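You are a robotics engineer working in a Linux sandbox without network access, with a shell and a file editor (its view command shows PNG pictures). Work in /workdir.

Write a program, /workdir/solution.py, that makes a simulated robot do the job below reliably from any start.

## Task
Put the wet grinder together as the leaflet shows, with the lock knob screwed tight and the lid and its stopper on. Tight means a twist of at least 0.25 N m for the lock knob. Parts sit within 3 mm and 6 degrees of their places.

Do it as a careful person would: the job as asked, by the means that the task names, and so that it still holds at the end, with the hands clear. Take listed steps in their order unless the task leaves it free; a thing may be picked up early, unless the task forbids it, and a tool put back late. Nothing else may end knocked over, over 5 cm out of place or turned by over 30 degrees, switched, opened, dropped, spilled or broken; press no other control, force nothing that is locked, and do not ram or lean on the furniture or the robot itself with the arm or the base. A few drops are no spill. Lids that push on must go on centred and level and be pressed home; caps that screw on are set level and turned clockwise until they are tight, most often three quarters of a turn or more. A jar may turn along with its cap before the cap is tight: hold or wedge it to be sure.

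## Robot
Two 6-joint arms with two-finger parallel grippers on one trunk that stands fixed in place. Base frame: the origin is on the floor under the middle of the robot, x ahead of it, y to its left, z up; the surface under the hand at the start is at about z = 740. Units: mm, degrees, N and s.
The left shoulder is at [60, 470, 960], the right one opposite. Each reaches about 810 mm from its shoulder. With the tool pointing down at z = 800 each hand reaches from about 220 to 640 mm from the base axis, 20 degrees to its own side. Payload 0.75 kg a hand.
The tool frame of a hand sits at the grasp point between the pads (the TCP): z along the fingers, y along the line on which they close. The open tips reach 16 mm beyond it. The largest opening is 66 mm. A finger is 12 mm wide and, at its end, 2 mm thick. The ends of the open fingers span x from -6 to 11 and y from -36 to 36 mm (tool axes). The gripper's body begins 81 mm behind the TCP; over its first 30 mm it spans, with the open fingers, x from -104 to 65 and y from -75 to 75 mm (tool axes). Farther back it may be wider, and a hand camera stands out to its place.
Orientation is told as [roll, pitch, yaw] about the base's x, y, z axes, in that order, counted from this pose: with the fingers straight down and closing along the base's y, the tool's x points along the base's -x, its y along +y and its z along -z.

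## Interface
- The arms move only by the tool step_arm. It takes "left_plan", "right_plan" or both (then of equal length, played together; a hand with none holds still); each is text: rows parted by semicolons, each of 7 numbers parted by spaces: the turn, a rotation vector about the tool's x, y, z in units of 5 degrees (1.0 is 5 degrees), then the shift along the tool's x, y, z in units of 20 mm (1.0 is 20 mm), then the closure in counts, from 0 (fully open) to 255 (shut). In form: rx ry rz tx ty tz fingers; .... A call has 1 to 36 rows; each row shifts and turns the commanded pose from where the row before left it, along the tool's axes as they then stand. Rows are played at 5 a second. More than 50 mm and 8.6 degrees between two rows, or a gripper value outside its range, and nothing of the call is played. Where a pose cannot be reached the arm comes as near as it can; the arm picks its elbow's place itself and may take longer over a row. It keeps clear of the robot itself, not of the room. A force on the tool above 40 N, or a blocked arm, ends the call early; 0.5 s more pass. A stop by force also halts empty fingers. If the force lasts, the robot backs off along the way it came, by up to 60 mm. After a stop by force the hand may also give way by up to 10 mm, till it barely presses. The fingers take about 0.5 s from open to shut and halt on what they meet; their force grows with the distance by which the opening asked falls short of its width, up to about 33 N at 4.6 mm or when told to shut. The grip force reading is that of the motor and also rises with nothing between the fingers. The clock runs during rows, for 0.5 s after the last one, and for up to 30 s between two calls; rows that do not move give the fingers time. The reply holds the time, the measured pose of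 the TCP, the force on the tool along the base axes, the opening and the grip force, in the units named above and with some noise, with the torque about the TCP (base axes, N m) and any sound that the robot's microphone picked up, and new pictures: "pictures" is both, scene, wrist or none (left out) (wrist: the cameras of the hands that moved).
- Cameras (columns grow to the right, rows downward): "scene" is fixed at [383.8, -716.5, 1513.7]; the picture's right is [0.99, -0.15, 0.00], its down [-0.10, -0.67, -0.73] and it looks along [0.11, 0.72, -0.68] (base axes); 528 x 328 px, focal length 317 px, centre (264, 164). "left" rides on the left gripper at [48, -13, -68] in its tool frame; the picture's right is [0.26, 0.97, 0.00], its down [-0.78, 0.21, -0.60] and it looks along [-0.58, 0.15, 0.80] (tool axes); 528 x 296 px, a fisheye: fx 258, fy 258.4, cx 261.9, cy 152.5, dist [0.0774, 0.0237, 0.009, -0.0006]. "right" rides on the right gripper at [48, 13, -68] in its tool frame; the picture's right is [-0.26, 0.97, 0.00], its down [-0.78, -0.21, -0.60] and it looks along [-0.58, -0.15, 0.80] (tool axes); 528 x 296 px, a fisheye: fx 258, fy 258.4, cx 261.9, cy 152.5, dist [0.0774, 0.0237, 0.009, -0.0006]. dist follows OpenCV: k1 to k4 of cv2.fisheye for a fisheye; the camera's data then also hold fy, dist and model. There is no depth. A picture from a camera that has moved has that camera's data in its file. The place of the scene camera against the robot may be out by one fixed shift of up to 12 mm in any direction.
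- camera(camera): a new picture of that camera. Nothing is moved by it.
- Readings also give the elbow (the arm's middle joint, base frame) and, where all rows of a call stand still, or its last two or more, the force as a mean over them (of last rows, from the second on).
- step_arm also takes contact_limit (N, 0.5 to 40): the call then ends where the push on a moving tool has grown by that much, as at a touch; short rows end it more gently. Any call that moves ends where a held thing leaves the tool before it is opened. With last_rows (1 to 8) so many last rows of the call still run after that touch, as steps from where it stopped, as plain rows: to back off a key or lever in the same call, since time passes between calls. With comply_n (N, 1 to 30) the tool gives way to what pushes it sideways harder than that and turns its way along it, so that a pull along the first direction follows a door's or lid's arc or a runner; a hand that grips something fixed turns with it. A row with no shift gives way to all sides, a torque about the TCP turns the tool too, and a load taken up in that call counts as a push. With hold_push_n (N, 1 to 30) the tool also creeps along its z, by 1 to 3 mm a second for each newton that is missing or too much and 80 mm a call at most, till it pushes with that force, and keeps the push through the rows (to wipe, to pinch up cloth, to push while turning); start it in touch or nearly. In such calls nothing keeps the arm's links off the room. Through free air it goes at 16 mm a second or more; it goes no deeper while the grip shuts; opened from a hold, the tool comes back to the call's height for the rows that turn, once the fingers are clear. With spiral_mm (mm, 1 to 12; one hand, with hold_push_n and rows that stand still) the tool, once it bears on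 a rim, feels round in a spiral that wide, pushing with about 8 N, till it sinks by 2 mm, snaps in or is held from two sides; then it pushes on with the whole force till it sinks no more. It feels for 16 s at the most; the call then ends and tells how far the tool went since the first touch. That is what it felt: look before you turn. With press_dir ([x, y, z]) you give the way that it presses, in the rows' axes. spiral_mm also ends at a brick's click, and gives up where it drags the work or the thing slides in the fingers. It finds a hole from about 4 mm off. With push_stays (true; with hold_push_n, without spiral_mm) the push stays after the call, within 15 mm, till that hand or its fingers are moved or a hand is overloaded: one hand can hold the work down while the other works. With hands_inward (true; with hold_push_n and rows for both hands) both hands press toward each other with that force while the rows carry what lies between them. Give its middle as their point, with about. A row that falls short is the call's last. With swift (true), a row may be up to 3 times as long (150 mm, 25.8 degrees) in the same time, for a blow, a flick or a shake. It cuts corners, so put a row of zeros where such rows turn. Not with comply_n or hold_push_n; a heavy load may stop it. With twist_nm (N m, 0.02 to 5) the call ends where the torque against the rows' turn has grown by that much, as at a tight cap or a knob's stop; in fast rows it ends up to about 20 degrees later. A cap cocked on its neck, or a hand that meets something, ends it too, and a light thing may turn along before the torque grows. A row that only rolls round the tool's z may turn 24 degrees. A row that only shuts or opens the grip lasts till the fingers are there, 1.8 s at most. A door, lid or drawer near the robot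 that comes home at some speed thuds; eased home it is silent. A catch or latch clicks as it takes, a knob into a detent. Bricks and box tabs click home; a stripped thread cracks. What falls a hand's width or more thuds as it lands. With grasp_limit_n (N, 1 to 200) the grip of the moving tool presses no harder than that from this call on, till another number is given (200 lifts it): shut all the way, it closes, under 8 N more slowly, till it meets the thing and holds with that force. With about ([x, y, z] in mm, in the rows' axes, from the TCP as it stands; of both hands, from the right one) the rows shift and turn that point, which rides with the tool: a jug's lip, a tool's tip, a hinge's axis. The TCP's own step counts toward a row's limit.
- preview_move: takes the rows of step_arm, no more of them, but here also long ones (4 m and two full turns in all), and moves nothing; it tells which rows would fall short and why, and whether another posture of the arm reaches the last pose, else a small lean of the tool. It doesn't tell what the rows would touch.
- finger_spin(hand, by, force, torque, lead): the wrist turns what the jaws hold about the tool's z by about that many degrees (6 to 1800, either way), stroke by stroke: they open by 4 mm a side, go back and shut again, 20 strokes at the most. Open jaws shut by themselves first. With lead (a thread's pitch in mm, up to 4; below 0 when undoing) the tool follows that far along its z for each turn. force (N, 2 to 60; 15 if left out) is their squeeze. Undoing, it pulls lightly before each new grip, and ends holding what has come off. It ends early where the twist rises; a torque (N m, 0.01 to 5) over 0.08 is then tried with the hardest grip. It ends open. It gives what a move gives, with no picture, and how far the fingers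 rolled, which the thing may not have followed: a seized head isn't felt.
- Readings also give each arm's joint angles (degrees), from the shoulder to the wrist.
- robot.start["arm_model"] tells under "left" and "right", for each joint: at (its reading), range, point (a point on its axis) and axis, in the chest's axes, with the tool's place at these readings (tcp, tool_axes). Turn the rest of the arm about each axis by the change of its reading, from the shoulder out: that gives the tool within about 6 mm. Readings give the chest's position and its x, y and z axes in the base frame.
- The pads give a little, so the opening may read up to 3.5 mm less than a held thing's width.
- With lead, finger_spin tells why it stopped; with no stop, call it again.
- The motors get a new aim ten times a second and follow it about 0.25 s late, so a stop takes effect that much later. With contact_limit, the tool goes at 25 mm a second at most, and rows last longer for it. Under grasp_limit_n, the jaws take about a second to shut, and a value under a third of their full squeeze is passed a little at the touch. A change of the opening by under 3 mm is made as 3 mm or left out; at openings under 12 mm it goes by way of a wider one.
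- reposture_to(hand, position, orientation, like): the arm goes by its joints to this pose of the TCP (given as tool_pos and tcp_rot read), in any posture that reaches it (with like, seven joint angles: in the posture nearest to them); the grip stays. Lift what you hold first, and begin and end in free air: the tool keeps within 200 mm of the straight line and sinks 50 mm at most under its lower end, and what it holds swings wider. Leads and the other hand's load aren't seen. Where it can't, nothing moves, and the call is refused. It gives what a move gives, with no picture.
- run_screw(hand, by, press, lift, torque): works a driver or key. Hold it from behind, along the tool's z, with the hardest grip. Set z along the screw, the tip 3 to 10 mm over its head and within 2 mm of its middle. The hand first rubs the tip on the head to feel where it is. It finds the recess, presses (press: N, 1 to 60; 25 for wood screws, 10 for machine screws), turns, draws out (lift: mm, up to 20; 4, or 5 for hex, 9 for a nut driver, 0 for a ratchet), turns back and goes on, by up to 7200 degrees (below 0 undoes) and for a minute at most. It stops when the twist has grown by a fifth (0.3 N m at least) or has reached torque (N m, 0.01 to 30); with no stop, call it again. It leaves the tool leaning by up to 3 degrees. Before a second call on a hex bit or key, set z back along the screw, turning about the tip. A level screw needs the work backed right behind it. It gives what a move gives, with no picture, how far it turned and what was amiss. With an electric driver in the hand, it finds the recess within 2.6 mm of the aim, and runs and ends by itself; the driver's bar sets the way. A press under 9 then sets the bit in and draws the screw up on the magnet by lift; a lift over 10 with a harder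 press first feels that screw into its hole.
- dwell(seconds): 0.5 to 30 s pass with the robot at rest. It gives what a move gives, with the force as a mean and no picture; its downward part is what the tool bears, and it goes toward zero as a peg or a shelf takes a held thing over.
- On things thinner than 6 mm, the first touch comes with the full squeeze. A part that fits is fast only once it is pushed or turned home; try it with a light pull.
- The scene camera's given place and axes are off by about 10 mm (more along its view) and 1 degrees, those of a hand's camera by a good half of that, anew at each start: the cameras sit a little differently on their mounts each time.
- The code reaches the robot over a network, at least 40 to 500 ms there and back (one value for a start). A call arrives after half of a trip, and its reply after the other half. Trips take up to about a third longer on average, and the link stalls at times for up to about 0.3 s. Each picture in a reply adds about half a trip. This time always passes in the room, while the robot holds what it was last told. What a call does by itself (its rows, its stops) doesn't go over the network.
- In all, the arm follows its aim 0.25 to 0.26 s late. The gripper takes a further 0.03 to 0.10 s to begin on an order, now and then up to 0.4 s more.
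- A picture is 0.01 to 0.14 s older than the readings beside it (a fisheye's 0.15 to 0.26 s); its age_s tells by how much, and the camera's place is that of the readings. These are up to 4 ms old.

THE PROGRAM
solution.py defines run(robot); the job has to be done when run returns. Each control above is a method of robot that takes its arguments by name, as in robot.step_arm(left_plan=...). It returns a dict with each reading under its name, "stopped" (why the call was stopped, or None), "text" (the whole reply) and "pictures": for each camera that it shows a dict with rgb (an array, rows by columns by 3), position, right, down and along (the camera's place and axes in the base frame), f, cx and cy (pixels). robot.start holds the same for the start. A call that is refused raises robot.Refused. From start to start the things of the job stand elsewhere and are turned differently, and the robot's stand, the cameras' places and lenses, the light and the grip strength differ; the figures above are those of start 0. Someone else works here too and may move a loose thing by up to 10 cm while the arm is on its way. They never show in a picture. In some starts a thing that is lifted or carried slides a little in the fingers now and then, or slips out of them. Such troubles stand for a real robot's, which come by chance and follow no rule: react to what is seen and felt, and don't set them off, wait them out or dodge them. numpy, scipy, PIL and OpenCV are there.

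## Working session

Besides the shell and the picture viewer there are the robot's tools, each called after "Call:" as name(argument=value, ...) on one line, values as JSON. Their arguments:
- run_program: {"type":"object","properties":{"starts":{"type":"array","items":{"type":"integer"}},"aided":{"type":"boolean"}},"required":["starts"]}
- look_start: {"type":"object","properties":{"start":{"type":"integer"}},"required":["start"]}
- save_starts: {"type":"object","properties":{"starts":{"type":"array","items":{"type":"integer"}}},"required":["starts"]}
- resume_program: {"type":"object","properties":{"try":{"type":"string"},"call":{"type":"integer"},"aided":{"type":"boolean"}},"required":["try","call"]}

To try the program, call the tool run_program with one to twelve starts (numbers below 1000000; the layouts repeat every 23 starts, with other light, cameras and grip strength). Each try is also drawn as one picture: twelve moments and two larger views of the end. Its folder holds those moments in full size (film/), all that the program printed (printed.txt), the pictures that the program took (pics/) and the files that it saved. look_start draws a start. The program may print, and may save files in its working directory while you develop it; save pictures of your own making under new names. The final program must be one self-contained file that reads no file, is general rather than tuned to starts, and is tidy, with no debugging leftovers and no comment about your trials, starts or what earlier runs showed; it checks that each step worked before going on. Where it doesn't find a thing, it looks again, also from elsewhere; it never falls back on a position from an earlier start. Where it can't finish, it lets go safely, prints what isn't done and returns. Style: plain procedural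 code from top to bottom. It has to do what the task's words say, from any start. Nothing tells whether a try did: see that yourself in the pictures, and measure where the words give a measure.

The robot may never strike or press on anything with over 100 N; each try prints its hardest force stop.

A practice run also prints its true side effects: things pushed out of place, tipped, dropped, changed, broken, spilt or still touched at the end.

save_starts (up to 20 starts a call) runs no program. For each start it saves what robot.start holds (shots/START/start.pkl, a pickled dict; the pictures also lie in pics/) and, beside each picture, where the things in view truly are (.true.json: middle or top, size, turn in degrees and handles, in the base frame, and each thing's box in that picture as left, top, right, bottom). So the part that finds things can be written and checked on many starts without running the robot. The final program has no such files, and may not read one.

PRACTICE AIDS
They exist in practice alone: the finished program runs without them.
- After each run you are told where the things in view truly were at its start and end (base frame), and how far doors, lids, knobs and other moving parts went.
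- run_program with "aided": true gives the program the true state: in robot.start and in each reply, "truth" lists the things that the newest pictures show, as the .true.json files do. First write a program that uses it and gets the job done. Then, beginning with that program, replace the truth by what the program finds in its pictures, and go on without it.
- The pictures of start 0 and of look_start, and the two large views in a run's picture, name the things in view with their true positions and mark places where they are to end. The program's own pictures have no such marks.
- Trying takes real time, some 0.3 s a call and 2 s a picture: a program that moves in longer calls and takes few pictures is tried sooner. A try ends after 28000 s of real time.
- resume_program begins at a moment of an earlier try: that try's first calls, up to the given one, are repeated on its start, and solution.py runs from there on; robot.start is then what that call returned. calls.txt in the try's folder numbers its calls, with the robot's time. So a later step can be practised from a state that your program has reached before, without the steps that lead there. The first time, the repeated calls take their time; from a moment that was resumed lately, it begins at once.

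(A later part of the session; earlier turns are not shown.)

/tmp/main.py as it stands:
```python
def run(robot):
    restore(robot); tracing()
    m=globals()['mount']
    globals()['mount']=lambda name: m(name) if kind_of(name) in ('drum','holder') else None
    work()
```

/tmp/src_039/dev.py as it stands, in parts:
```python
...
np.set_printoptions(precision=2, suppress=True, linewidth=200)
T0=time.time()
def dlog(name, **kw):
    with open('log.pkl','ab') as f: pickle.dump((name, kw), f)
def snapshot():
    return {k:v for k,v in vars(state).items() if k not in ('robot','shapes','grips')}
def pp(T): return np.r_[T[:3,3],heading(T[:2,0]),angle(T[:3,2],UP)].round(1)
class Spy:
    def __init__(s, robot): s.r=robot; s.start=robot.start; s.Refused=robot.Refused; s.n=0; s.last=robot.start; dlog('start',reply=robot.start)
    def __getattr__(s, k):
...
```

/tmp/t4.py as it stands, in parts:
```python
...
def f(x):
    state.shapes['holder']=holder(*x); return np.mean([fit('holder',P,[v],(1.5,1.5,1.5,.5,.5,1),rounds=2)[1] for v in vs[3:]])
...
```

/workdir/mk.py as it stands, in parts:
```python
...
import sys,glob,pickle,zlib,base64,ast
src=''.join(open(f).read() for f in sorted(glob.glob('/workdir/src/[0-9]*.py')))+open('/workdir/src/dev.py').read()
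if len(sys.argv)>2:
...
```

```bash
cd /workdir && python3 - <<'EOF'
s=open('src/dev.py').read()
s=s.replace("T0=time.time()\n","""T0=time.time()
import builtins
def print(*a,**k):
    t=' '.join(map(str,a))
    with open('trace.txt','a') as f: f.write(t+'\\n')
    if t.startswith(('Trouble','Not done','DONE','The hands')) or 'stopped:' in t: builtins.print('%s %s'%(getattr(getattr(state,'robot',0),'n',''),t[:110]))
""")
open('src/dev.py','w').write(s)
EOF
cp /tmp/fresh.py /tmp/main.py; python3 mk.py
```

```text
(no output)
```

Call:
run_program(starts=[95,96,105,144,200,201,202,203,204,205,206,208])

```text
start 95: the program ran to its end; ended at 1857 s after 1075 calls; force stops 0; side effects: none; picture: runs/042_start95/film.png
truly, at the start (base frame, mm): grinder base middle [503.0, 125.0, 875.0], turned -90.0 degrees; grinder drum middle [383.0, 507.0, 795.0], turned 9.0 degrees; roller holder middle [690.0, -132.0, 771.0], turned -97.0 degrees; stone roller middle [419.0, -137.0, 782.0], turned -90.0 degrees; batter wiper middle [390.0, -368.0, 785.0], turned -90.0 degrees; stone roller middle [419.0, -242.0, 782.0], turned -90.0 degrees; batter wiper middle [450.0, -368.0, 785.0], turned -90.0 degrees; pressure plate middle [682.0, -236.0, 748.0], turned -90.0 degrees; buffer ring middle [544.0, -117.0, 754.0], turned -95.0 degrees; grinder lid middle [644.0, 400.0, 792.0], turned 85.0 degrees; lid stopper middle [506.0, -242.0, 763.0], turned 42.0 degrees; lock knob middle [528.0, -404.0, 760.0], turned 87.0 degrees; draining board middle [490.0, -260.0, 751.0], turned -90.0 degrees
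truly, at the end (base frame, mm): grinder base middle [449.0, 151.0, 875.0], turned -93.0 degrees; grinder drum middle [452.0, 151.0, 925.0], turned -33.0 degrees; roller holder middle [451.0, 150.0, 938.0], turned 87.0 degrees; stone roller middle [453.0, 201.0, 928.0], turned 90.0 degrees; batter wiper middle [394.0, 153.0, 931.0], turned 177.0 degrees; stone roller middle [448.0, 98.0, 928.0], turned -95.0 degrees; batter wiper middle [508.0, 147.0, 931.0], turned -3.0 degrees; pressure plate middle [451.0, 152.0, 977.0], turned -22.0 degrees; buffer ring middle [451.0, 151.0, 991.0], turned -69.0 degrees; grinder lid middle [453.0, 151.0, 1010.0], turned 51.0 degrees; lid stopper middle [453.0, 151.0, 1059.0], turned 28.0 degrees; lock knob middle [451.0, 151.0, 1009.0], turned -174.0 degrees; draining board middle [523.0, 411.0, 744.0], turned -95.0 degrees; draining board middle [490.0, -260.0, 751.0], turned -90.0 degrees; lunch carrier leaflet middle [-40.0, 691.0, 1113.0], turned 0.0 degrees
921    [921] stopped: stopped in row 6 (left hand): the torque grew by the amount asked; the commanded pose is now
1075 DONE

start 96: the program ran to its end; ended at 1661 s after 1083 calls; force stops 0; side effects: none; picture: runs/042_start96/film.png
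truly, at the start (base frame, mm): grinder base middle [532.0, 123.0, 875.0], turned -87.0 degrees; grinder drum middle [366.0, 504.0, 795.0], turned -35.0 degrees; roller holder middle [703.0, -151.0, 771.0], turned -119.0 degrees; stone roller middle [419.0, -137.0, 782.0], turned -90.0 degrees; batter wiper middle [390.0, -368.0, 785.0], turned -90.0 degrees; stone roller middle [419.0, -242.0, 782.0], turned -90.0 degrees; batter wiper middle [450.0, -368.0, 785.0], turned -90.0 degrees; pressure plate middle [613.0, -254.0, 756.0], turned 23.0 degrees; buffer ring middle [578.0, -89.0, 751.0], turned 1.0 degrees; grinder lid middle [646.0, 487.0, 792.0], turned -87.0 degrees; lid stopper middle [508.0, -305.0, 763.0], turned 90.0 degrees; lock knob middle [665.0, -402.0, 752.0], turned 58.0 degrees; draining board middle [490.0, -260.0, 751.0], turned -90.0 degrees; draining board middle [512.0, 408.0, 744.0], turned -90.0 degrees
truly, at the end (base frame, mm): grinder base middle [445.0, 147.0, 875.0], turned -87.0 degrees; grinder drum middle [446.0, 148.0, 925.0], turned -99.0 degrees; roller holder middle [447.0, 146.0, 938.0], turned -87.0 degrees; stone roller middle [443.0, 198.0, 928.0], turned 94.0 degrees; batter wiper middle [505.0, 150.0, 931.0], turned 3.0 degrees; stone roller middle [451.0, 95.0, 928.0], turned -84.0 degrees; batter wiper middle [390.0, 143.0, 931.0], turned -177.0 degrees; pressure plate middle [446.0, 148.0, 977.0], turned -24.0 degrees; grinder lid middle [447.0, 148.0, 1010.0], turned -132.0 degrees; lid stopper middle [447.0, 148.0, 1059.0], turned 82.0 degrees; lock knob middle [447.0, 147.0, 1009.0], turned 54.0 degrees; draining board middle [512.0, 408.0, 744.0], turned -90.0 degrees; draining board middle [491.0, -260.0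, 751.0], turned -90.0 degrees; lunch carrier leaflet middle [-40.0, 691.0, 1113.0], turned 0.0 degrees
918    [918] stopped: stopped in row 13 (left hand): the torque grew by the amount asked; the commanded pose is no
1083 DONE

start 105: the program ran to its end; ended at 1604 s after 1093 calls; force stops 0; side effects: none; picture: runs/042_start105/film.png
truly, at the start (base frame, mm): grinder base middle [472.0, 78.0, 875.0], turned -84.0 degrees; grinder drum middle [371.0, 357.0, 795.0], turned 82.0 degrees; roller holder middle [632.0, -243.0, 777.0], turned -173.0 degrees; stone roller middle [414.0, -131.0, 782.0], turned -92.0 degrees; batter wiper middle [379.0, -361.0, 785.0], turned -92.0 degrees; stone roller middle [411.0, -236.0, 782.0], turned -92.0 degrees; batter wiper middle [439.0, -363.0, 785.0], turned -92.0 degrees; pressure plate middle [693.0, -135.0, 748.0], turned 101.0 degrees; buffer ring middle [505.0, -93.0, 754.0], turned -41.0 degrees; grinder lid middle [698.0, 485.0, 791.0], turned -24.0 degrees; lid stopper middle [520.0, -285.0, 763.0], turned -46.0 degrees; lock knob middle [501.0, -393.0, 760.0], turned 0.0 degrees; draining board middle [482.0, -256.0, 751.0], turned -92.0 degrees; draining board middle [524.0, 396.0, 744.0], turned -88.0 degrees
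truly, at the end (base frame, mm): grinder base middle [412.0, 117.0, 875.0], turned -94.0 degrees; grinder drum middle [415.0, 118.0, 925.0], turned 38.0 degrees; roller holder middle [415.0, 116.0, 938.0], turned -93.0 degrees; stone roller middle [418.0, 167.0, 927.0], turned 88.0 degrees; batter wiper middle [358.0, 120.0, 931.0], turned 176.0 degrees; stone roller middle [411.0, 65.0, 928.0], turned -95.0 degrees; batter wiper middle [473.0, 112.0, 931.0], turned -3.0 degrees; pressure plate middle [414.0, 117.0, 977.0], turned -32.0 degrees; grinder lid middle [416.0, 117.0, 1010.0], turned -56.0 degrees; lid stopper middle [416.0, 118.0, 1059.0], turned -34.0 degrees; lock knob middle [414.0, 117.0, 1009.0], turned -132.0 degrees; draining board middle [524.0, 396.0, 744.0], turned -88.0 degrees; draining board middle [481.0, -256.0, 751.0], turned -91.0 degrees; lunch carrier leaflet middle [-40.0, 691.0, 1113.0], turned 0.0 degrees
truly, parts that move: second window handle turns from 0 (shut) to 90 (open) degrees: 0 at the start, 0 to 0 on the way, 0 at the end
929    [929] stopped: stopped in row 17 (left hand): the torque grew by the amount asked; the commanded pose is no
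1093 DONE

start 144: the program ran to its end; ended at 1602 s after 1103 calls; force stops 0; side effects: none; picture: runs/042_start144/film.png
truly, at the start (base frame, mm): grinder base middle [475.0, 92.0, 875.0], turned -89.0 degrees; grinder drum middle [325.0, 378.0, 795.0], turned 76.0 degrees; roller holder middle [657.0, -142.0, 771.0], turned -111.0 degrees; stone roller middle [301.0, -102.0, 774.0], turned 103.0 degrees; batter wiper middle [364.0, -386.0, 785.0], turned -78.0 degrees; stone roller middle [366.0, -257.0, 782.0], turned -78.0 degrees; batter wiper middle [423.0, -374.0, 785.0], turned -78.0 degrees; pressure plate middle [519.0, -223.0, 756.0], turned 102.0 degrees; buffer ring middle [490.0, -92.0, 754.0], turned 35.0 degrees; grinder lid middle [635.0, 464.0, 791.0], turned 117.0 degrees; lid stopper middle [467.0, -300.0, 763.0], turned 102.0 degrees; lock knob middle [560.0, -341.0, 760.0], turned 173.0 degrees; draining board middle [460.0, 393.0, 744.0], turned -90.0 degrees; draining board middle [440.0, -260.0, 751.0], turned -78.0 degrees
truly, at the end (base frame, mm): grinder base middle [434.0, 130.0, 875.0], turned -89.0 degrees; grinder drum middle [436.0, 130.0, 925.0], turned 96.0 degrees; roller holder middle [436.0, 130.0, 938.0], turned -89.0 degrees; stone roller middle [437.0, 181.0, 927.0], turned 87.0 degrees; batter wiper middle [493.0, 132.0, 931.0], turned 2.0 degrees; stone roller middle [436.0, 77.0, 928.0], turned -90.0 degrees; batter wiper middle [378.0, 129.0, 931.0], turned -179.0 degrees; pressure plate middle [436.0, 130.0, 977.0], turned 115.0 degrees; buffer ring middle [435.0, 129.0, 991.0], turned 129.0 degrees; grinder lid middle [437.0, 129.0, 1010.0], turned 50.0 degrees; lid stopper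 middle [437.0, 128.0, 1059.0], turned 114.0 degrees; lock knob middle [436.0, 130.0, 1009.0], turned 51.0 degrees; draining board middle [460.0, 393.0, 744.0], turned -90.0 degrees; draining board middle [440.0, -260.0, 751.0], turned -78.0 degrees
936    [936] stopped: stopped in row 17 (left hand): the torque grew by the amount asked; the commanded pose is no
963 Trouble: no free way for the left arm.
1103 DONE

start 200: the program ran to its end; ended at 1836 s after 1204 calls; force stops 0; side effects: none; picture: runs/042_start200/film.png
truly, at the start (base frame, mm): grinder base middle [497.0, 77.0, 875.0], turned -4.0 degrees; grinder drum middle [371.0, 433.0, 795.0], turned 3.0 degrees; roller holder middle [592.0, -134.0, 779.0], turned -56.0 degrees; stone roller middle [419.0, -137.0, 782.0], turned -90.0 degrees; batter wiper middle [390.0, -368.0, 785.0], turned -90.0 degrees; stone roller middle [419.0, -242.0, 782.0], turned -90.0 degrees; batter wiper middle [450.0, -368.0, 785.0], turned -90.0 degrees; pressure plate middle [648.0, -232.0, 753.0], turned -11.0 degrees; buffer ring middle [731.0, -365.0, 746.0], turned 110.0 degrees; grinder lid middle [632.0, 353.0, 792.0], turned 90.0 degrees; lid stopper middle [535.0, -257.0, 763.0], turned -169.0 degrees; lock knob middle [573.0, -367.0, 760.0], turned -91.0 degrees; draining board middle [490.0, -260.0, 751.0], turned -90.0 degrees
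truly, at the end (base frame, mm): grinder base middle [404.0, 98.0, 875.0], turned -2.0 degrees; grinder drum middle [404.0, 99.0, 925.0], turned 9.0 degrees; roller holder middle [404.0, 100.0, 938.0], turned -2.0 degrees; stone roller middle [455.0, 97.0, 928.0], turned -2.0 degrees; batter wiper middle [405.0, 157.0, 931.0], turned 89.0 degrees; stone roller middle [352.0, 101.0, 928.0], turned 178.0 degrees; batter wiper middle [401.0, 42.0, 931.0], turned -92.0 degrees; pressure plate middle [403.0, 100.0, 977.0], turned 103.0 degrees; buffer ring middle [405.0, 100.0, 991.0], turned -93.0 degrees; grinder lid middle [405.0, 99.0, 1010.0], turned 89.0 degrees; lid stopper middle [406.0, 99.0, 1059.0], turned -171.0 degrees; lock knob middle [404.0, 100.0, 1009.0], turned -100.0 degrees; draining board middle [510.0, 354.0, 744.0], turned -90.0 degrees; draining board middle [490.0, -260.0, 751.0], turned -90.0 degrees; lunch carrier leaflet middle [-40.0, 691.0, 1113.0], turned 0.0 degrees
256    [256] stopped: stopped in row 6 (left hand): the held thing left the tool; the commanded pose is now the me
256 Trouble: the holder slipped out of the left hand.
1018    [1018] stopped: stopped in row 24 (left hand): the torque grew by the amount asked; the commanded pose is n
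1120 Trouble: the stopper is not where it was.
1203 DONE

start 201: the program ran to its end; ended at 2101 s after 1158 calls; force stops 0; side effects: none; picture: runs/042_start201/film.png
truly, at the start (base frame, mm): grinder base middle [534.0, 142.0, 875.0], turned -101.0 degrees; grinder drum middle [392.0, 437.0, 795.0], turned 93.0 degrees; roller holder middle [611.0, -111.0, 779.0], turned 2.0 degrees; stone roller middle [419.0, -87.0, 782.0], turned -90.0 degrees; batter wiper middle [390.0, -318.0, 785.0], turned -90.0 degrees; stone roller middle [419.0, -192.0, 782.0], turned -90.0 degrees; batter wiper middle [450.0, -318.0, 785.0], turned -90.0 degrees; pressure plate middle [599.0, -193.0, 756.0], turned -175.0 degrees; buffer ring middle [713.0, -233.0, 746.0], turned 38.0 degrees; grinder lid middle [634.0, 452.0, 792.0], turned 93.0 degrees; lid stopper middle [501.0, -183.0, 763.0], turned 121.0 degrees; lock knob middle [516.0, -357.0, 760.0], turned 152.0 degrees; draining board middle [490.0, -210.0, 751.0], turned -90.0 degrees
truly, at the end (base frame, mm): grinder base middle [470.0, 172.0, 875.0], turned -102.0 degrees; grinder drum middle [472.0, 172.0, 925.0], turned 30.0 degrees; roller holder middle [472.0, 171.0, 938.0], turned -99.0 degrees; stone roller middle [479.0, 222.0, 927.0], turned 82.0 degrees; batter wiper middle [415.0, 183.0, 931.0], turned 168.0 degrees; stone roller middle [462.0, 120.0, 928.0], turned -102.0 degrees; batter wiper middle [529.0, 160.0, 931.0], turned -12.0 degrees; pressure plate middle [472.0, 172.0, 977.0], turned 149.0 degrees; grinder lid middle [473.0, 172.0, 1010.0], turned 54.0 degrees; lid stopper middle [472.0, 172.0, 1059.0], turned -161.0 degrees; lock knob middle [472.0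, 172.0, 1009.0], turned -64.0 degrees; draining board middle [512.0, 444.0, 744.0], turned -87.0 degrees; draining board middle [490.0, -210.0, 751.0], turned -90.0 degrees
987    [987] stopped: stopped in row 5 (left hand): the torque grew by the amount asked; the commanded pose is now
1158 DONE

start 202: the program ran to its end; ended at 1973 s after 1136 calls; force stops 0; side effects: none; picture: runs/042_start202/film.png
truly, at the start (base frame, mm): grinder base middle [496.0, 92.0, 875.0], turned -93.0 degrees; grinder drum middle [386.0, 393.0, 795.0], turned 171.0 degrees; roller holder middle [575.0, -140.0, 779.0], turned -90.0 degrees; stone roller middle [419.0, -137.0, 782.0], turned -90.0 degrees; batter wiper middle [390.0, -368.0, 785.0], turned -90.0 degrees; stone roller middle [419.0, -242.0, 782.0], turned -90.0 degrees; batter wiper middle [450.0, -368.0, 785.0], turned -90.0 degrees; pressure plate middle [694.0, -161.0, 748.0], turned -176.0 degrees; buffer ring middle [591.0, -274.0, 754.0], turned 106.0 degrees; grinder lid middle [646.0, 450.0, 792.0], turned 175.0 degrees; lid stopper middle [530.0, -346.0, 763.0], turned -84.0 degrees; lock knob middle [606.0, -373.0, 760.0], turned -76.0 degrees; draining board middle [490.0, -260.0, 751.0], turned -90.0 degrees; draining board middle [515.0, 381.0, 744.0], turned -87.0 degrees
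truly, at the end (base frame, mm): grinder base middle [412.0, 111.0, 875.0], turned -96.0 degrees; grinder drum middle [415.0, 111.0, 925.0], turned 73.0 degrees; roller holder middle [415.0, 110.0, 938.0], turned -96.0 degrees; stone roller middle [419.0, 162.0, 928.0], turned 84.0 degrees; batter wiper middle [473.0, 104.0, 931.0], turned -5.0 degrees; stone roller middle [410.0, 59.0, 928.0], turned -95.0 degrees; batter wiper middle [358.0, 116.0, 931.0], turned 175.0 degrees; pressure plate middle [414.0, 112.0, 977.0], turned -12.0 degrees; grinder lid middle [416.0, 111.0, 1010.0], turned 120.0 degrees; lid stopper middle [417.0, 111.0, 1059.0], turned -59.0 degrees; lock knob middle [414.0, 111.0, 1009.0], turned -98.0 degrees; draining board middle [515.0, 381.0, 744.0], turned -87.0 degrees; draining board middle [490.0, -260.0, 751.0], turned -90.0 degrees; lunch carrier leaflet middle [-40.0, 691.0, 1113.0], turned 0.0 degrees
974    [974] stopped: stopped in row 8 (left hand): the torque grew by the amount asked; the commanded pose is now
1136 DONE

start 203: the program ran to its end; ended at 1800 s after 1107 calls; force stops 0; side effects: none; picture: runs/042_start203/film.png
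truly, at the start (base frame, mm): grinder base middle [494.0, 112.0, 875.0], turned -89.0 degrees; grinder drum middle [375.0, 420.0, 795.0], turned 114.0 degrees; roller holder middle [680.0, -144.0, 771.0], turned 70.0 degrees; stone roller middle [419.0, -137.0, 782.0], turned -90.0 degrees; batter wiper middle [390.0, -368.0, 785.0], turned -90.0 degrees; stone roller middle [419.0, -242.0, 782.0], turned -90.0 degrees; batter wiper middle [450.0, -368.0, 785.0], turned -90.0 degrees; pressure plate middle [575.0, -240.0, 756.0], turned 90.0 degrees; buffer ring middle [713.0, -270.0, 746.0], turned 163.0 degrees; grinder lid middle [644.0, 421.0, 792.0], turned 89.0 degrees; lid stopper middle [496.0, -164.0, 763.0], turned 65.0 degrees; lock knob middle [540.0, -390.0, 760.0], turned 40.0 degrees; draining board middle [490.0, -260.0, 751.0], turned -90.0 degrees
truly, at the end (base frame, mm): grinder base middle [438.0, 155.0, 875.0], turned -89.0 degrees; grinder drum middle [441.0, 155.0, 925.0], turned 96.0 degrees; roller holder middle [441.0, 155.0, 938.0], turned 91.0 degrees; stone roller middle [439.0, 206.0, 927.0], turned 93.0 degrees; batter wiper middle [383.0, 153.0, 931.0], turned -179.0 degrees; stone roller middle [441.0, 103.0, 928.0], turned -91.0 degrees; batter wiper middle [499.0, 156.0, 931.0], turned 1.0 degrees; pressure plate middle [440.0, 155.0, 977.0], turned 142.0 degrees; buffer ring middle [440.0, 155.0, 991.0], turned -29.0 degrees; grinder lid middle [441.0, 154.0, 1010.0], turned 39.0 degrees; lid stopper middle [442.0, 154.0, 1059.0], turned 76.0 degrees; lock knob middle [440.0, 155.0, 1009.0], turned 112.0 degrees; draining board middle [522.0, 423.0, 744.0], turned -91.0 degrees; draining board middle [490.0, -260.0,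 751.0], turned -90.0 degrees; lunch carrier leaflet middle [-40.0, 691.0, 1113.0], turned 0.0 degrees
719 Trouble: the ring is not where it was.
938    [938] stopped: stopped in row 14 (left hand): the torque grew by the amount asked; the commanded pose is no
1107 DONE

start 204: the program ran to its end; ended at 1776 s after 1157 calls; force stops 0; side effects: none; picture: runs/042_start204/film.png
truly, at the start (base frame, mm): grinder base middle [521.0, 85.0, 875.0], turned -79.0 degrees; grinder drum middle [373.0, 425.0, 795.0], turned -166.0 degrees; roller holder middle [686.0, -145.0, 771.0], turned -123.0 degrees; stone roller middle [419.0, -137.0, 782.0], turned -90.0 degrees; batter wiper middle [390.0, -368.0, 785.0], turned -90.0 degrees; stone roller middle [419.0, -242.0, 782.0], turned -90.0 degrees; batter wiper middle [450.0, -368.0, 785.0], turned -90.0 degrees; pressure plate middle [575.0, -240.0, 756.0], turned 90.0 degrees; buffer ring middle [703.0, -275.0, 746.0], turned -48.0 degrees; grinder lid middle [642.0, 434.0, 792.0], turned 95.0 degrees; lid stopper middle [504.0, -339.0, 763.0], turned -160.0 degrees; lock knob middle [698.0, -382.0, 752.0], turned -1.0 degrees; draining board middle [520.0, 424.0, 744.0], turned -85.0 degrees
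truly, at the end (base frame, mm): grinder base middle [444.0, 145.0, 875.0], turned -86.0 degrees; grinder drum middle [446.0, 145.0, 925.0], turned -153.0 degrees; roller holder middle [446.0, 145.0, 938.0], turned -85.0 degrees; stone roller middle [441.0, 195.0, 928.0], turned 95.0 degrees; batter wiper middle [388.0, 140.0, 931.0], turned -176.0 degrees; stone roller middle [450.0, 93.0, 928.0], turned -86.0 degrees; batter wiper middle [505.0, 149.0, 931.0], turned 4.0 degrees; pressure plate middle [446.0, 145.0, 977.0], turned 145.0 degrees; grinder lid middle [447.0, 145.0, 1010.0], turned 68.0 degrees; lid stopper middle [448.0, 146.0, 1059.0], turned -144.0 degrees; lock knob middle [446.0, 145.0, 1009.0], turned 149.0 degrees; draining board middle [520.0, 424.0, 744.0], turned -85.0 degrees; draining board middle [490.0, -260.0, 751.0], turned -90.0 degrees; lunch carrier leaflet middle [-40.0, 691.0, 1113.0], turned 0.0 degrees
89    [89] stopped: stopped in row 2 (left hand): the held thing left the tool; the commanded pose is now the mea
740 Trouble: the ring is not where it was.
990    [990] stopped: stopped in row 7 (left hand): the torque grew by the amount asked; the commanded pose is now
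1157 DONE

start 205: the program ran to its end; ended at 2883 s after 1671 calls; force stops 0; side effects: none; picture: runs/042_start205/film.png
truly, at the start (base frame, mm): grinder base middle [407.0, 54.0, 875.0], turned -91.0 degrees; grinder drum middle [365.0, 372.0, 795.0], turned -86.0 degrees; roller holder middle [600.0, -156.0, 771.0], turned -143.0 degrees; stone roller middle [319.0, -137.0, 782.0], turned -90.0 degrees; batter wiper middle [290.0, -368.0, 785.0], turned -90.0 degrees; stone roller middle [319.0, -242.0, 782.0], turned -90.0 degrees; batter wiper middle [350.0, -368.0, 785.0], turned -90.0 degrees; pressure plate middle [475.0, -190.0, 756.0], turned 180.0 degrees; buffer ring middle [570.0, -330.0, 746.0], turned -102.0 degrees; grinder lid middle [598.0, 352.0, 792.0], turned 3.0 degrees; lid stopper middle [405.0, -287.0, 763.0], turned 159.0 degrees; lock knob middle [433.0, -402.0, 760.0], turned 158.0 degrees; draining board middle [430.0, 334.0, 744.0], turned -88.0 degrees; draining board middle [390.0, -260.0, 751.0], turned -90.0 degrees
truly, at the end (base frame, mm): grinder base middle [380.0, 71.0, 875.0], turned -93.0 degrees; grinder drum middle [383.0, 71.0, 925.0], turned -177.0 degrees; roller holder middle [382.0, 71.0, 938.0], turned -95.0 degrees; stone roller middle [385.0, 122.0, 928.0], turned 89.0 degrees; batter wiper middle [440.0, 67.0, 931.0], turned -3.0 degrees; stone roller middle [379.0, 18.0, 928.0], turned -93.0 degrees; batter wiper middle [325.0, 74.0, 931.0], turned 177.0 degrees; pressure plate middle [381.0, 72.0, 977.0], turned 111.0 degrees; buffer ring middle [382.0, 72.0, 991.0], turned -136.0 degrees; grinder lid middle [384.0, 70.0, 1010.0], turned -30.0 degrees; lid stopper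 middle [385.0, 70.0, 1059.0], turned -175.0 degrees; lock knob middle [382.0, 71.0, 1009.0], turned 85.0 degrees; draining board middle [430.0, 334.0, 744.0], turned -88.0 degrees; draining board middle [390.0, -260.0, 751.0], turned -90.0 degrees
359 Trouble: the ring was not found.
459 Trouble: the drum was not found.
1502    [1502] stopped: stopped in row 6 (left hand): the torque grew by the amount asked; the commanded pose is no
1671 DONE

start 206: the program ran to its end; ended at 1756 s after 929 calls; force stops 0; side effects: none; picture: runs/042_start206/film.png
truly, at the start (base frame, mm): grinder base middle [504.0, 87.0, 875.0], turned -93.0 degrees; grinder drum middle [390.0, 379.0, 795.0], turned 89.0 degrees; roller holder middle [575.0, -140.0, 779.0], turned -90.0 degrees; stone roller middle [419.0, -137.0, 782.0], turned -90.0 degrees; batter wiper middle [390.0, -368.0, 785.0], turned -90.0 degrees; stone roller middle [419.0, -242.0, 782.0], turned -90.0 degrees; batter wiper middle [450.0, -368.0, 785.0], turned -90.0 degrees; pressure plate middle [692.0, -186.0, 748.0], turned -68.0 degrees; buffer ring middle [640.0, -109.0, 746.0], turned -29.0 degrees; grinder lid middle [632.0, 376.0, 792.0], turned 89.0 degrees; lid stopper middle [512.0, -316.0, 763.0], turned -162.0 degrees; lock knob middle [714.0, -366.0, 752.0], turned -105.0 degrees; draining board middle [510.0, 378.0, 744.0], turned -91.0 degrees; draining board middle [490.0, -260.0, 751.0], turned -90.0 degrees
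truly, at the end (base frame, mm): grinder base middle [376.0, 87.0, 875.0], turned -101.0 degrees; grinder drum middle [377.0, 87.0, 926.0], turned 120.0 degrees; roller holder middle [378.0, 85.0, 938.0], turned -100.0 degrees; stone roller middle [386.0, 136.0, 927.0], turned 80.0 degrees; batter wiper middle [320.0, 97.0, 931.0], turned 170.0 degrees; stone roller middle [369.0, 35.0, 927.0], turned -99.0 degrees; batter wiper middle [435.0, 76.0, 931.0], turned -10.0 degrees; pressure plate middle [692.0, -186.0, 748.0], turned -68.0 degrees; buffer ring middle [640.0, -109.0, 746.0], turned -29.0 degrees; grinder lid middle [632.0, 376.0, 792.0], turned 89.0 degrees; lid stopper middle [512.0, -316.0, 763.0], turned -162.0 degrees; lock knob middle [714.0, -366.0, 752.0], turned -105.0 degrees; draining board middle [510.0, 378.0, 744.0], turned -91.0 degrees; draining board middle [490.0, -260.0, 751.0], turned -90.0 degrees; lunch carrier leaflet middle [-40.0, 691.0, 1113.0], turned 0.0 degrees
865 Trouble: no way to fetch the plate.
881 Trouble: no way to fetch the plate.
895 Trouble: no way to fetch the plate.
909 Trouble: no way to fetch the plate.
923 Trouble: no way to fetch the plate.
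923 Not done: plate, ring, knob, lid, stopper.

start 208: the program ran to its end; ended at 1825 s after 1213 calls; force stops 0; side effects: none; picture: runs/042_start208/film.png
truly, at the start (base frame, mm): grinder base middle [518.0, 92.0, 875.0], turned 93.0 degrees; grinder drum middle [392.0, 411.0, 795.0], turned 83.0 degrees; roller holder middle [648.0, -122.0, 776.0], turned 15.0 degrees; stone roller middle [419.0, -137.0, 782.0], turned -90.0 degrees; batter wiper middle [390.0, -368.0, 785.0], turned -90.0 degrees; stone roller middle [419.0, -242.0, 782.0], turned -90.0 degrees; batter wiper middle [450.0, -368.0, 785.0], turned -90.0 degrees; pressure plate middle [650.0, -247.0, 752.0], turned -51.0 degrees; buffer ring middle [753.0, -295.0, 746.0], turned 17.0 degrees; grinder lid middle [632.0, 380.0, 792.0], turned 83.0 degrees; lid stopper middle [529.0, -329.0, 763.0], turned -163.0 degrees; lock knob middle [574.0, -400.0, 760.0], turned 34.0 degrees; draining board middle [490.0, -260.0, 751.0], turned -90.0 degrees; draining board middle [511.0, 396.0, 744.0], turned -97.0 degrees
truly, at the end (base frame, mm): grinder base middle [431.0, 139.0, 875.0], turned 100.0 degrees; grinder drum middle [430.0, 139.0, 925.0], turned 68.0 degrees; roller holder middle [430.0, 139.0, 938.0], turned 101.0 degrees; stone roller middle [421.0, 189.0, 927.0], turned 102.0 degrees; batter wiper middle [373.0, 127.0, 931.0], turned -170.0 degrees; stone roller middle [438.0, 87.0, 927.0], turned -81.0 degrees; batter wiper middle [487.0, 151.0, 931.0], turned 11.0 degrees; pressure plate middle [430.0, 139.0, 977.0], turned 9.0 degrees; buffer ring middle [429.0, 140.0, 991.0], turned 119.0 degrees; grinder lid middle [430.0, 138.0, 1010.0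], turned 65.0 degrees; lid stopper middle [430.0, 137.0, 1059.0], turned -145.0 degrees; lock knob middle [429.0, 139.0, 1009.0], turned 121.0 degrees; draining board middle [511.0, 396.0, 744.0], turned -97.0 degrees; draining board middle [490.0, -260.0, 751.0], turned -90.0 degrees; lunch carrier leaflet middle [-40.0, 691.0, 1113.0], turned 0.0 degrees
202 Trouble: the drum stays 10 mm too high.
1018    [1018] stopped: stopped in row 9 (left hand): the torque grew by the amount asked; the commanded pose is no
1038    [1038] stopped: stopped in row 6 (left hand): the held thing left the tool; the commanded pose is now the m
1038 Trouble: the lid slipped out of the left hand.
1213 DONE
```

```bash
cd /workdir && grep -E "plan_drag|draw_base|search|Trouble|== (stock|base)" runs/042_start206/trace.txt | cut -c1-120 | head -24; echo; sed -n 1,45p runs/042_start205/trace.txt | cut -c1-110; echo; grep -B7 -A7 "held thing left" runs/042_start204/trace.txt | cut -c1-120; echo; grep -B6 -A3 "Trouble" runs/042_start144/trace.txt | cut -c1-120;  echo; grep -B9 -A1 "10 mm too high" runs/042_start208/trace.txt | cut -c1-120
```

```text
   [41] search knob [ 714.7 -363.9  741.2   15.8    0. ] 0.33
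   [103] search knob [345.6 483.7 755.4  17.5  49.9] 0.21
   [113] search knob [ 433.  -198.2  752.3  134.5   38.1] 0.15
   [178] search knob [ 715.4 -364.   740.3   13.5    0. ] 0.40
   [243] search ring [ 640.1 -107.3  741.     0.     0. ] 0.47
== stock: call 243 t 666 cpu 277 wall 1322
   [255] plan_drag [-84.26  31.63  -0.  ] from [505.2  88.7 740.5  87.5   0. ]
   [261] fit post in draw_base by l: 0.74 d [ 0.9 -0.5 -0.2 -0.1  0.1  0. ]
   [279] draw_base [423.5 119.4 740.4  87.5   0.1]
   [291] search base [407.4  57.6 740.3  -3.2   0.1] 0.56
   [303] plan_drag [-30.95  36.69  -0.  ] from [407.1  58.6 740.4  86.1   0. ]
   [309] fit post in draw_base by l: 0.70 d [ 1.  -0.4 -0.2 -0.   0.  -0. ]
   [322] draw_base [374.6  91.4 740.2  86.1   0. ]
   [334] plan_drag [ 0. -0.  0.] from [377.   87.6 740.3  79.8   0.1]
== base: call 334 t 829 cpu 282 wall 1569
   [334] plan_drag [ 0. -0.  0.] from [377.   87.6 740.3  79.8   0.1]
   [430] plan_drag [ 0. -0.  0.] from [377.   87.6 740.3  79.8   0.1]
   [459] plan_drag [ 0. -0.  0.] from [377.   87.6 740.3  79.8   0.1]
Trouble: no way to fetch the plate.
   [881] search knob [ 772.1 -598.6  769.2 -100.   168.7] 0.47
   [881] search plate [ 692.2 -184.8  746.7   19.8  177.3] 0.59
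Trouble: no way to fetch the plate.
   [895] search plate [ 692.  -185.2  746.9   19.8  177.7] 0.59
Trouble: no way to fetch the plate.

   [92] search ring [ 435.3 -403.8  748.    -0.     0. ] 0.06
   [156] search ring [ 573.  -324.   740.4   -0.     0. ] 0.31
   [168] search ring [ 572.6 -324.   740.9    0.     0. ] 0.28
   [231] search ring [ 435.1 -403.5  748.    -0.     0. ] 0.06
   [295] search ring [ 415.8 -292.1  748.     0.     0. ] 0.05
Trouble: the ring was not found.
== trouble 359: call 359 t 795 cpu 101 wall 1323
   [401] search drum [364.6 -52.7 747.9   0.    2.3] 0.21
   [411] search drum [757.8 231.  740.4  -0.    1.7] 0.20
   [423] search drum [802.3 222.8 740.3  -0.    0.4] 0.19
   [434] search drum [824.8 -14.6 740.4   0.    0.1] 0.20
   [447] search drum [825.3  27.3 739.7   0.    0.3] 0.23
Trouble: the drum was not found.
== trouble 459: call 459 t 1067 cpu 299 wall 1890
   [553] search ring [ 435.3 -403.9  748.     0.     0. ] 0.06
   [617] search ring [ 573.4 -327.   740.2    0.     0. ] 0.29
   [629] search ring [ 573.1 -326.9  740.8    0.     0. ] 0.36
== stock: call 629 t 1462 cpu 377 wall 2412
   [641] fit base in locate_base by llrr: 0.65 d [ 0.5 -0.1 -0.5 -0.1 -0.   0.2]
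   [641] fit base in locate_base by llrr: 0.65 d [ 0.1 -0.  -0.1 -0.  -0.   0. ]
   [641] fit post in locate_base by llrr: 0.59 d [-0.  -0.1  0.3  0.  -0.1 -0. ]
   [641] plan_drag [-29.54  20.58  -0.  ] from [409.8  55.2 739.3  90.1   0.2]
   [647] fit post in draw_base by l: 0.67 d [-0.4  0.2  0.2 -0.   0.   0. ]
   [650] close_on left post opening 14.7
   [659] draw_base [380.8  76.2 739.6  90.1   0.3]
   [671] fit base in locate_base by llrr: 0.65 d [ 2.5 -2.9 -0.7 -0.  -0.1 -3. ]
   [671] fit base in locate_base by llrr: 0.65 d [ 0.1 -0.1 -0.1 -0.  -0.  -0.1]
   [671] fit post in locate_base by llrr: 0.57 d [ 0.  -0.4 -0.   0.  -0.1 -0. ]
   [671] plan_drag [ 0. -0.  0.] from [383.8  72.7 738.7  87.    0.3]
== base: call 671 t 1538 cpu 379 wall 2506
   [671] plan_drag [ 0. -0.  0.] from [383.8  72.7 738.7  87.    0.3]
   [677] fit drum in confirm by l: 0.56 d [-0.2  0.7 -0.2 -0.1  0.1 -0. ]
   [679] fit drum in confirm by l: 0.46 d [-0.3 -0.5 -0.4  0.3 -0.2  0. ]
   [686] close_on left drum opening 25.8
   [688] fit drum in fitted by l: 0.43 d [-0.3  0.4  1.   0.3 -0.4 -0.1]
== drum held: call 688 t 1560 cpu 379 wall 2538
   [700] fit drum in fitted by l: 0.44 d [ 0.6 -0.   0.7  0.  -0.   0. ]
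   [700] fit drum in fitted by rrl: 0.43 d [-0.6  0.2  0.9 -0.4  0.4  0.1]
   [700] fit drum in fitted by rrl: 0.43 d [-0.2  0.3  1.8 -0.4  0.3  0.1]
   [700] fit drum in misplacement by r: 0.55 d [ 0.8  0.4  1.9 -0.   0.   0. ]
   [700] fit post in misplacement by r: 0.63 d [ 0.2  0.4  1.2 -0.   0.   0. ]
   [700] fit drum in misplacement by r: 0.53 d [ 0.7 -0.1  0.2 -0.  -0.   0. ]
   [700] fit post in misplacement by r: 0.64 d [ 0.  -0.6  0.9 -0.  -0.  -0. ]
   [700] fit drum in misplacement by l: 0.39 d [-1.9  1.1  1.6 -0.   0.   0. ]
   [700] fit post in misplacement by l: 0.00 d [0. 0. 0. 0. 0. 0.]

   [60] draw_base [481.5 115.7 739.7 100.7   0.2]
   [72] fit base in locate_base by llrr: 0.64 d [ 7.6 -7.1 -0.6  0.1  0.1 -5.3]
   [72] fit base in locate_base by llrr: 0.65 d [ 0.1 -0.  -0.1  0.  -0.   0. ]
   [72] fit post in locate_base by llrr: 0.54 d [-0.6  0.6  0.5 -0.  -0.   0. ]
   [72] plan_drag [-50.5  42.5  -0. ] from [488.8 109.2 739.5  95.5   0.2]
   [78] fit post in draw_base by l: 0.71 d [ 0.5 -0.1  0.  -0.  -0.  -0. ]
   [81] close_on left post opening 14.7
   [89] stopped: stopped in row 2 (left hand): the held thing left the tool; the commanded pose is now the measured one
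   [93] draw_base [435.3 156.2 739.5  95.5   0.2]
   [105] fit base in locate_base by llrr: 0.64 d [ 12.6 -13.2  -0.4   0.    0.1  -1.4]
   [105] fit base in locate_base by llrr: 0.66 d [ 0.1 -0.  -0.1  0.  -0.  -0. ]
   [105] fit post in locate_base by llrr: 0.54 d [-0.8  0.5  0.1 -0.  -0.1  0. ]
   [105] plan_drag [-9.18  7.73 -0.  ] from [447.4 143.4 739.1  94.1   0.2]
== base: call 105 t 224 cpu 48 wall 545
   [105] plan_drag [-9.18  7.73 -0.  ] from [447.4 143.4 739.1  94.1   0.2]

== knob on: call 942 t 1383 cpu 154 wall 3055
   [946] fit lid in confirm by l: 0.83 d [ 0.4  0.3 -0.1  0.1 -0.3 -0. ]
   [948] fit lid in confirm by l: 0.70 d [ 0.3 -0.1 -0.1  0.  -0.2  0. ]
   [960] close_on left lid opening 47.7
   [962] fit lid in fitted by l: 0.47 d [ 0.1  0.3 -0.9 -0.4  0.4  0.1]
== lid held: call 962 t 1406 cpu 154 wall 3089
Trouble: no free way for the left arm.
== trouble 963: call 963 t 1407 cpu 165 wall 3101
   [980] fit lid in fitted by l: 0.59 d [-0.1 -0.1  0.1  0.2 -0.1 -0. ]
   [980] fit lid in fitted by rrl: 0.32 d [-0.3  0.   0.3  0.  -0.2  0. ]

   [141] fit post in misplacement by l: 0.00 d [0. 0. 0. 0. 0. 0.]
   [141] misplacement [ 0.76 -1.58  0.68]
== drum lined up: call 141 t 281 cpu 56 wall 677
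   [143] descend short 0.0 push -3.1
   [152] descend short 0.0 push -2.8
   [160] descend short 0.0 push -0.9
   [175] descend short 0.0 push -0.6
   [200] descend short 15.0 push 9.6
   [202] descend short 15.0 push 12.3
Trouble: the drum stays 10 mm too high.
== trouble 202: call 202 t 337 cpu 57 wall 790
```

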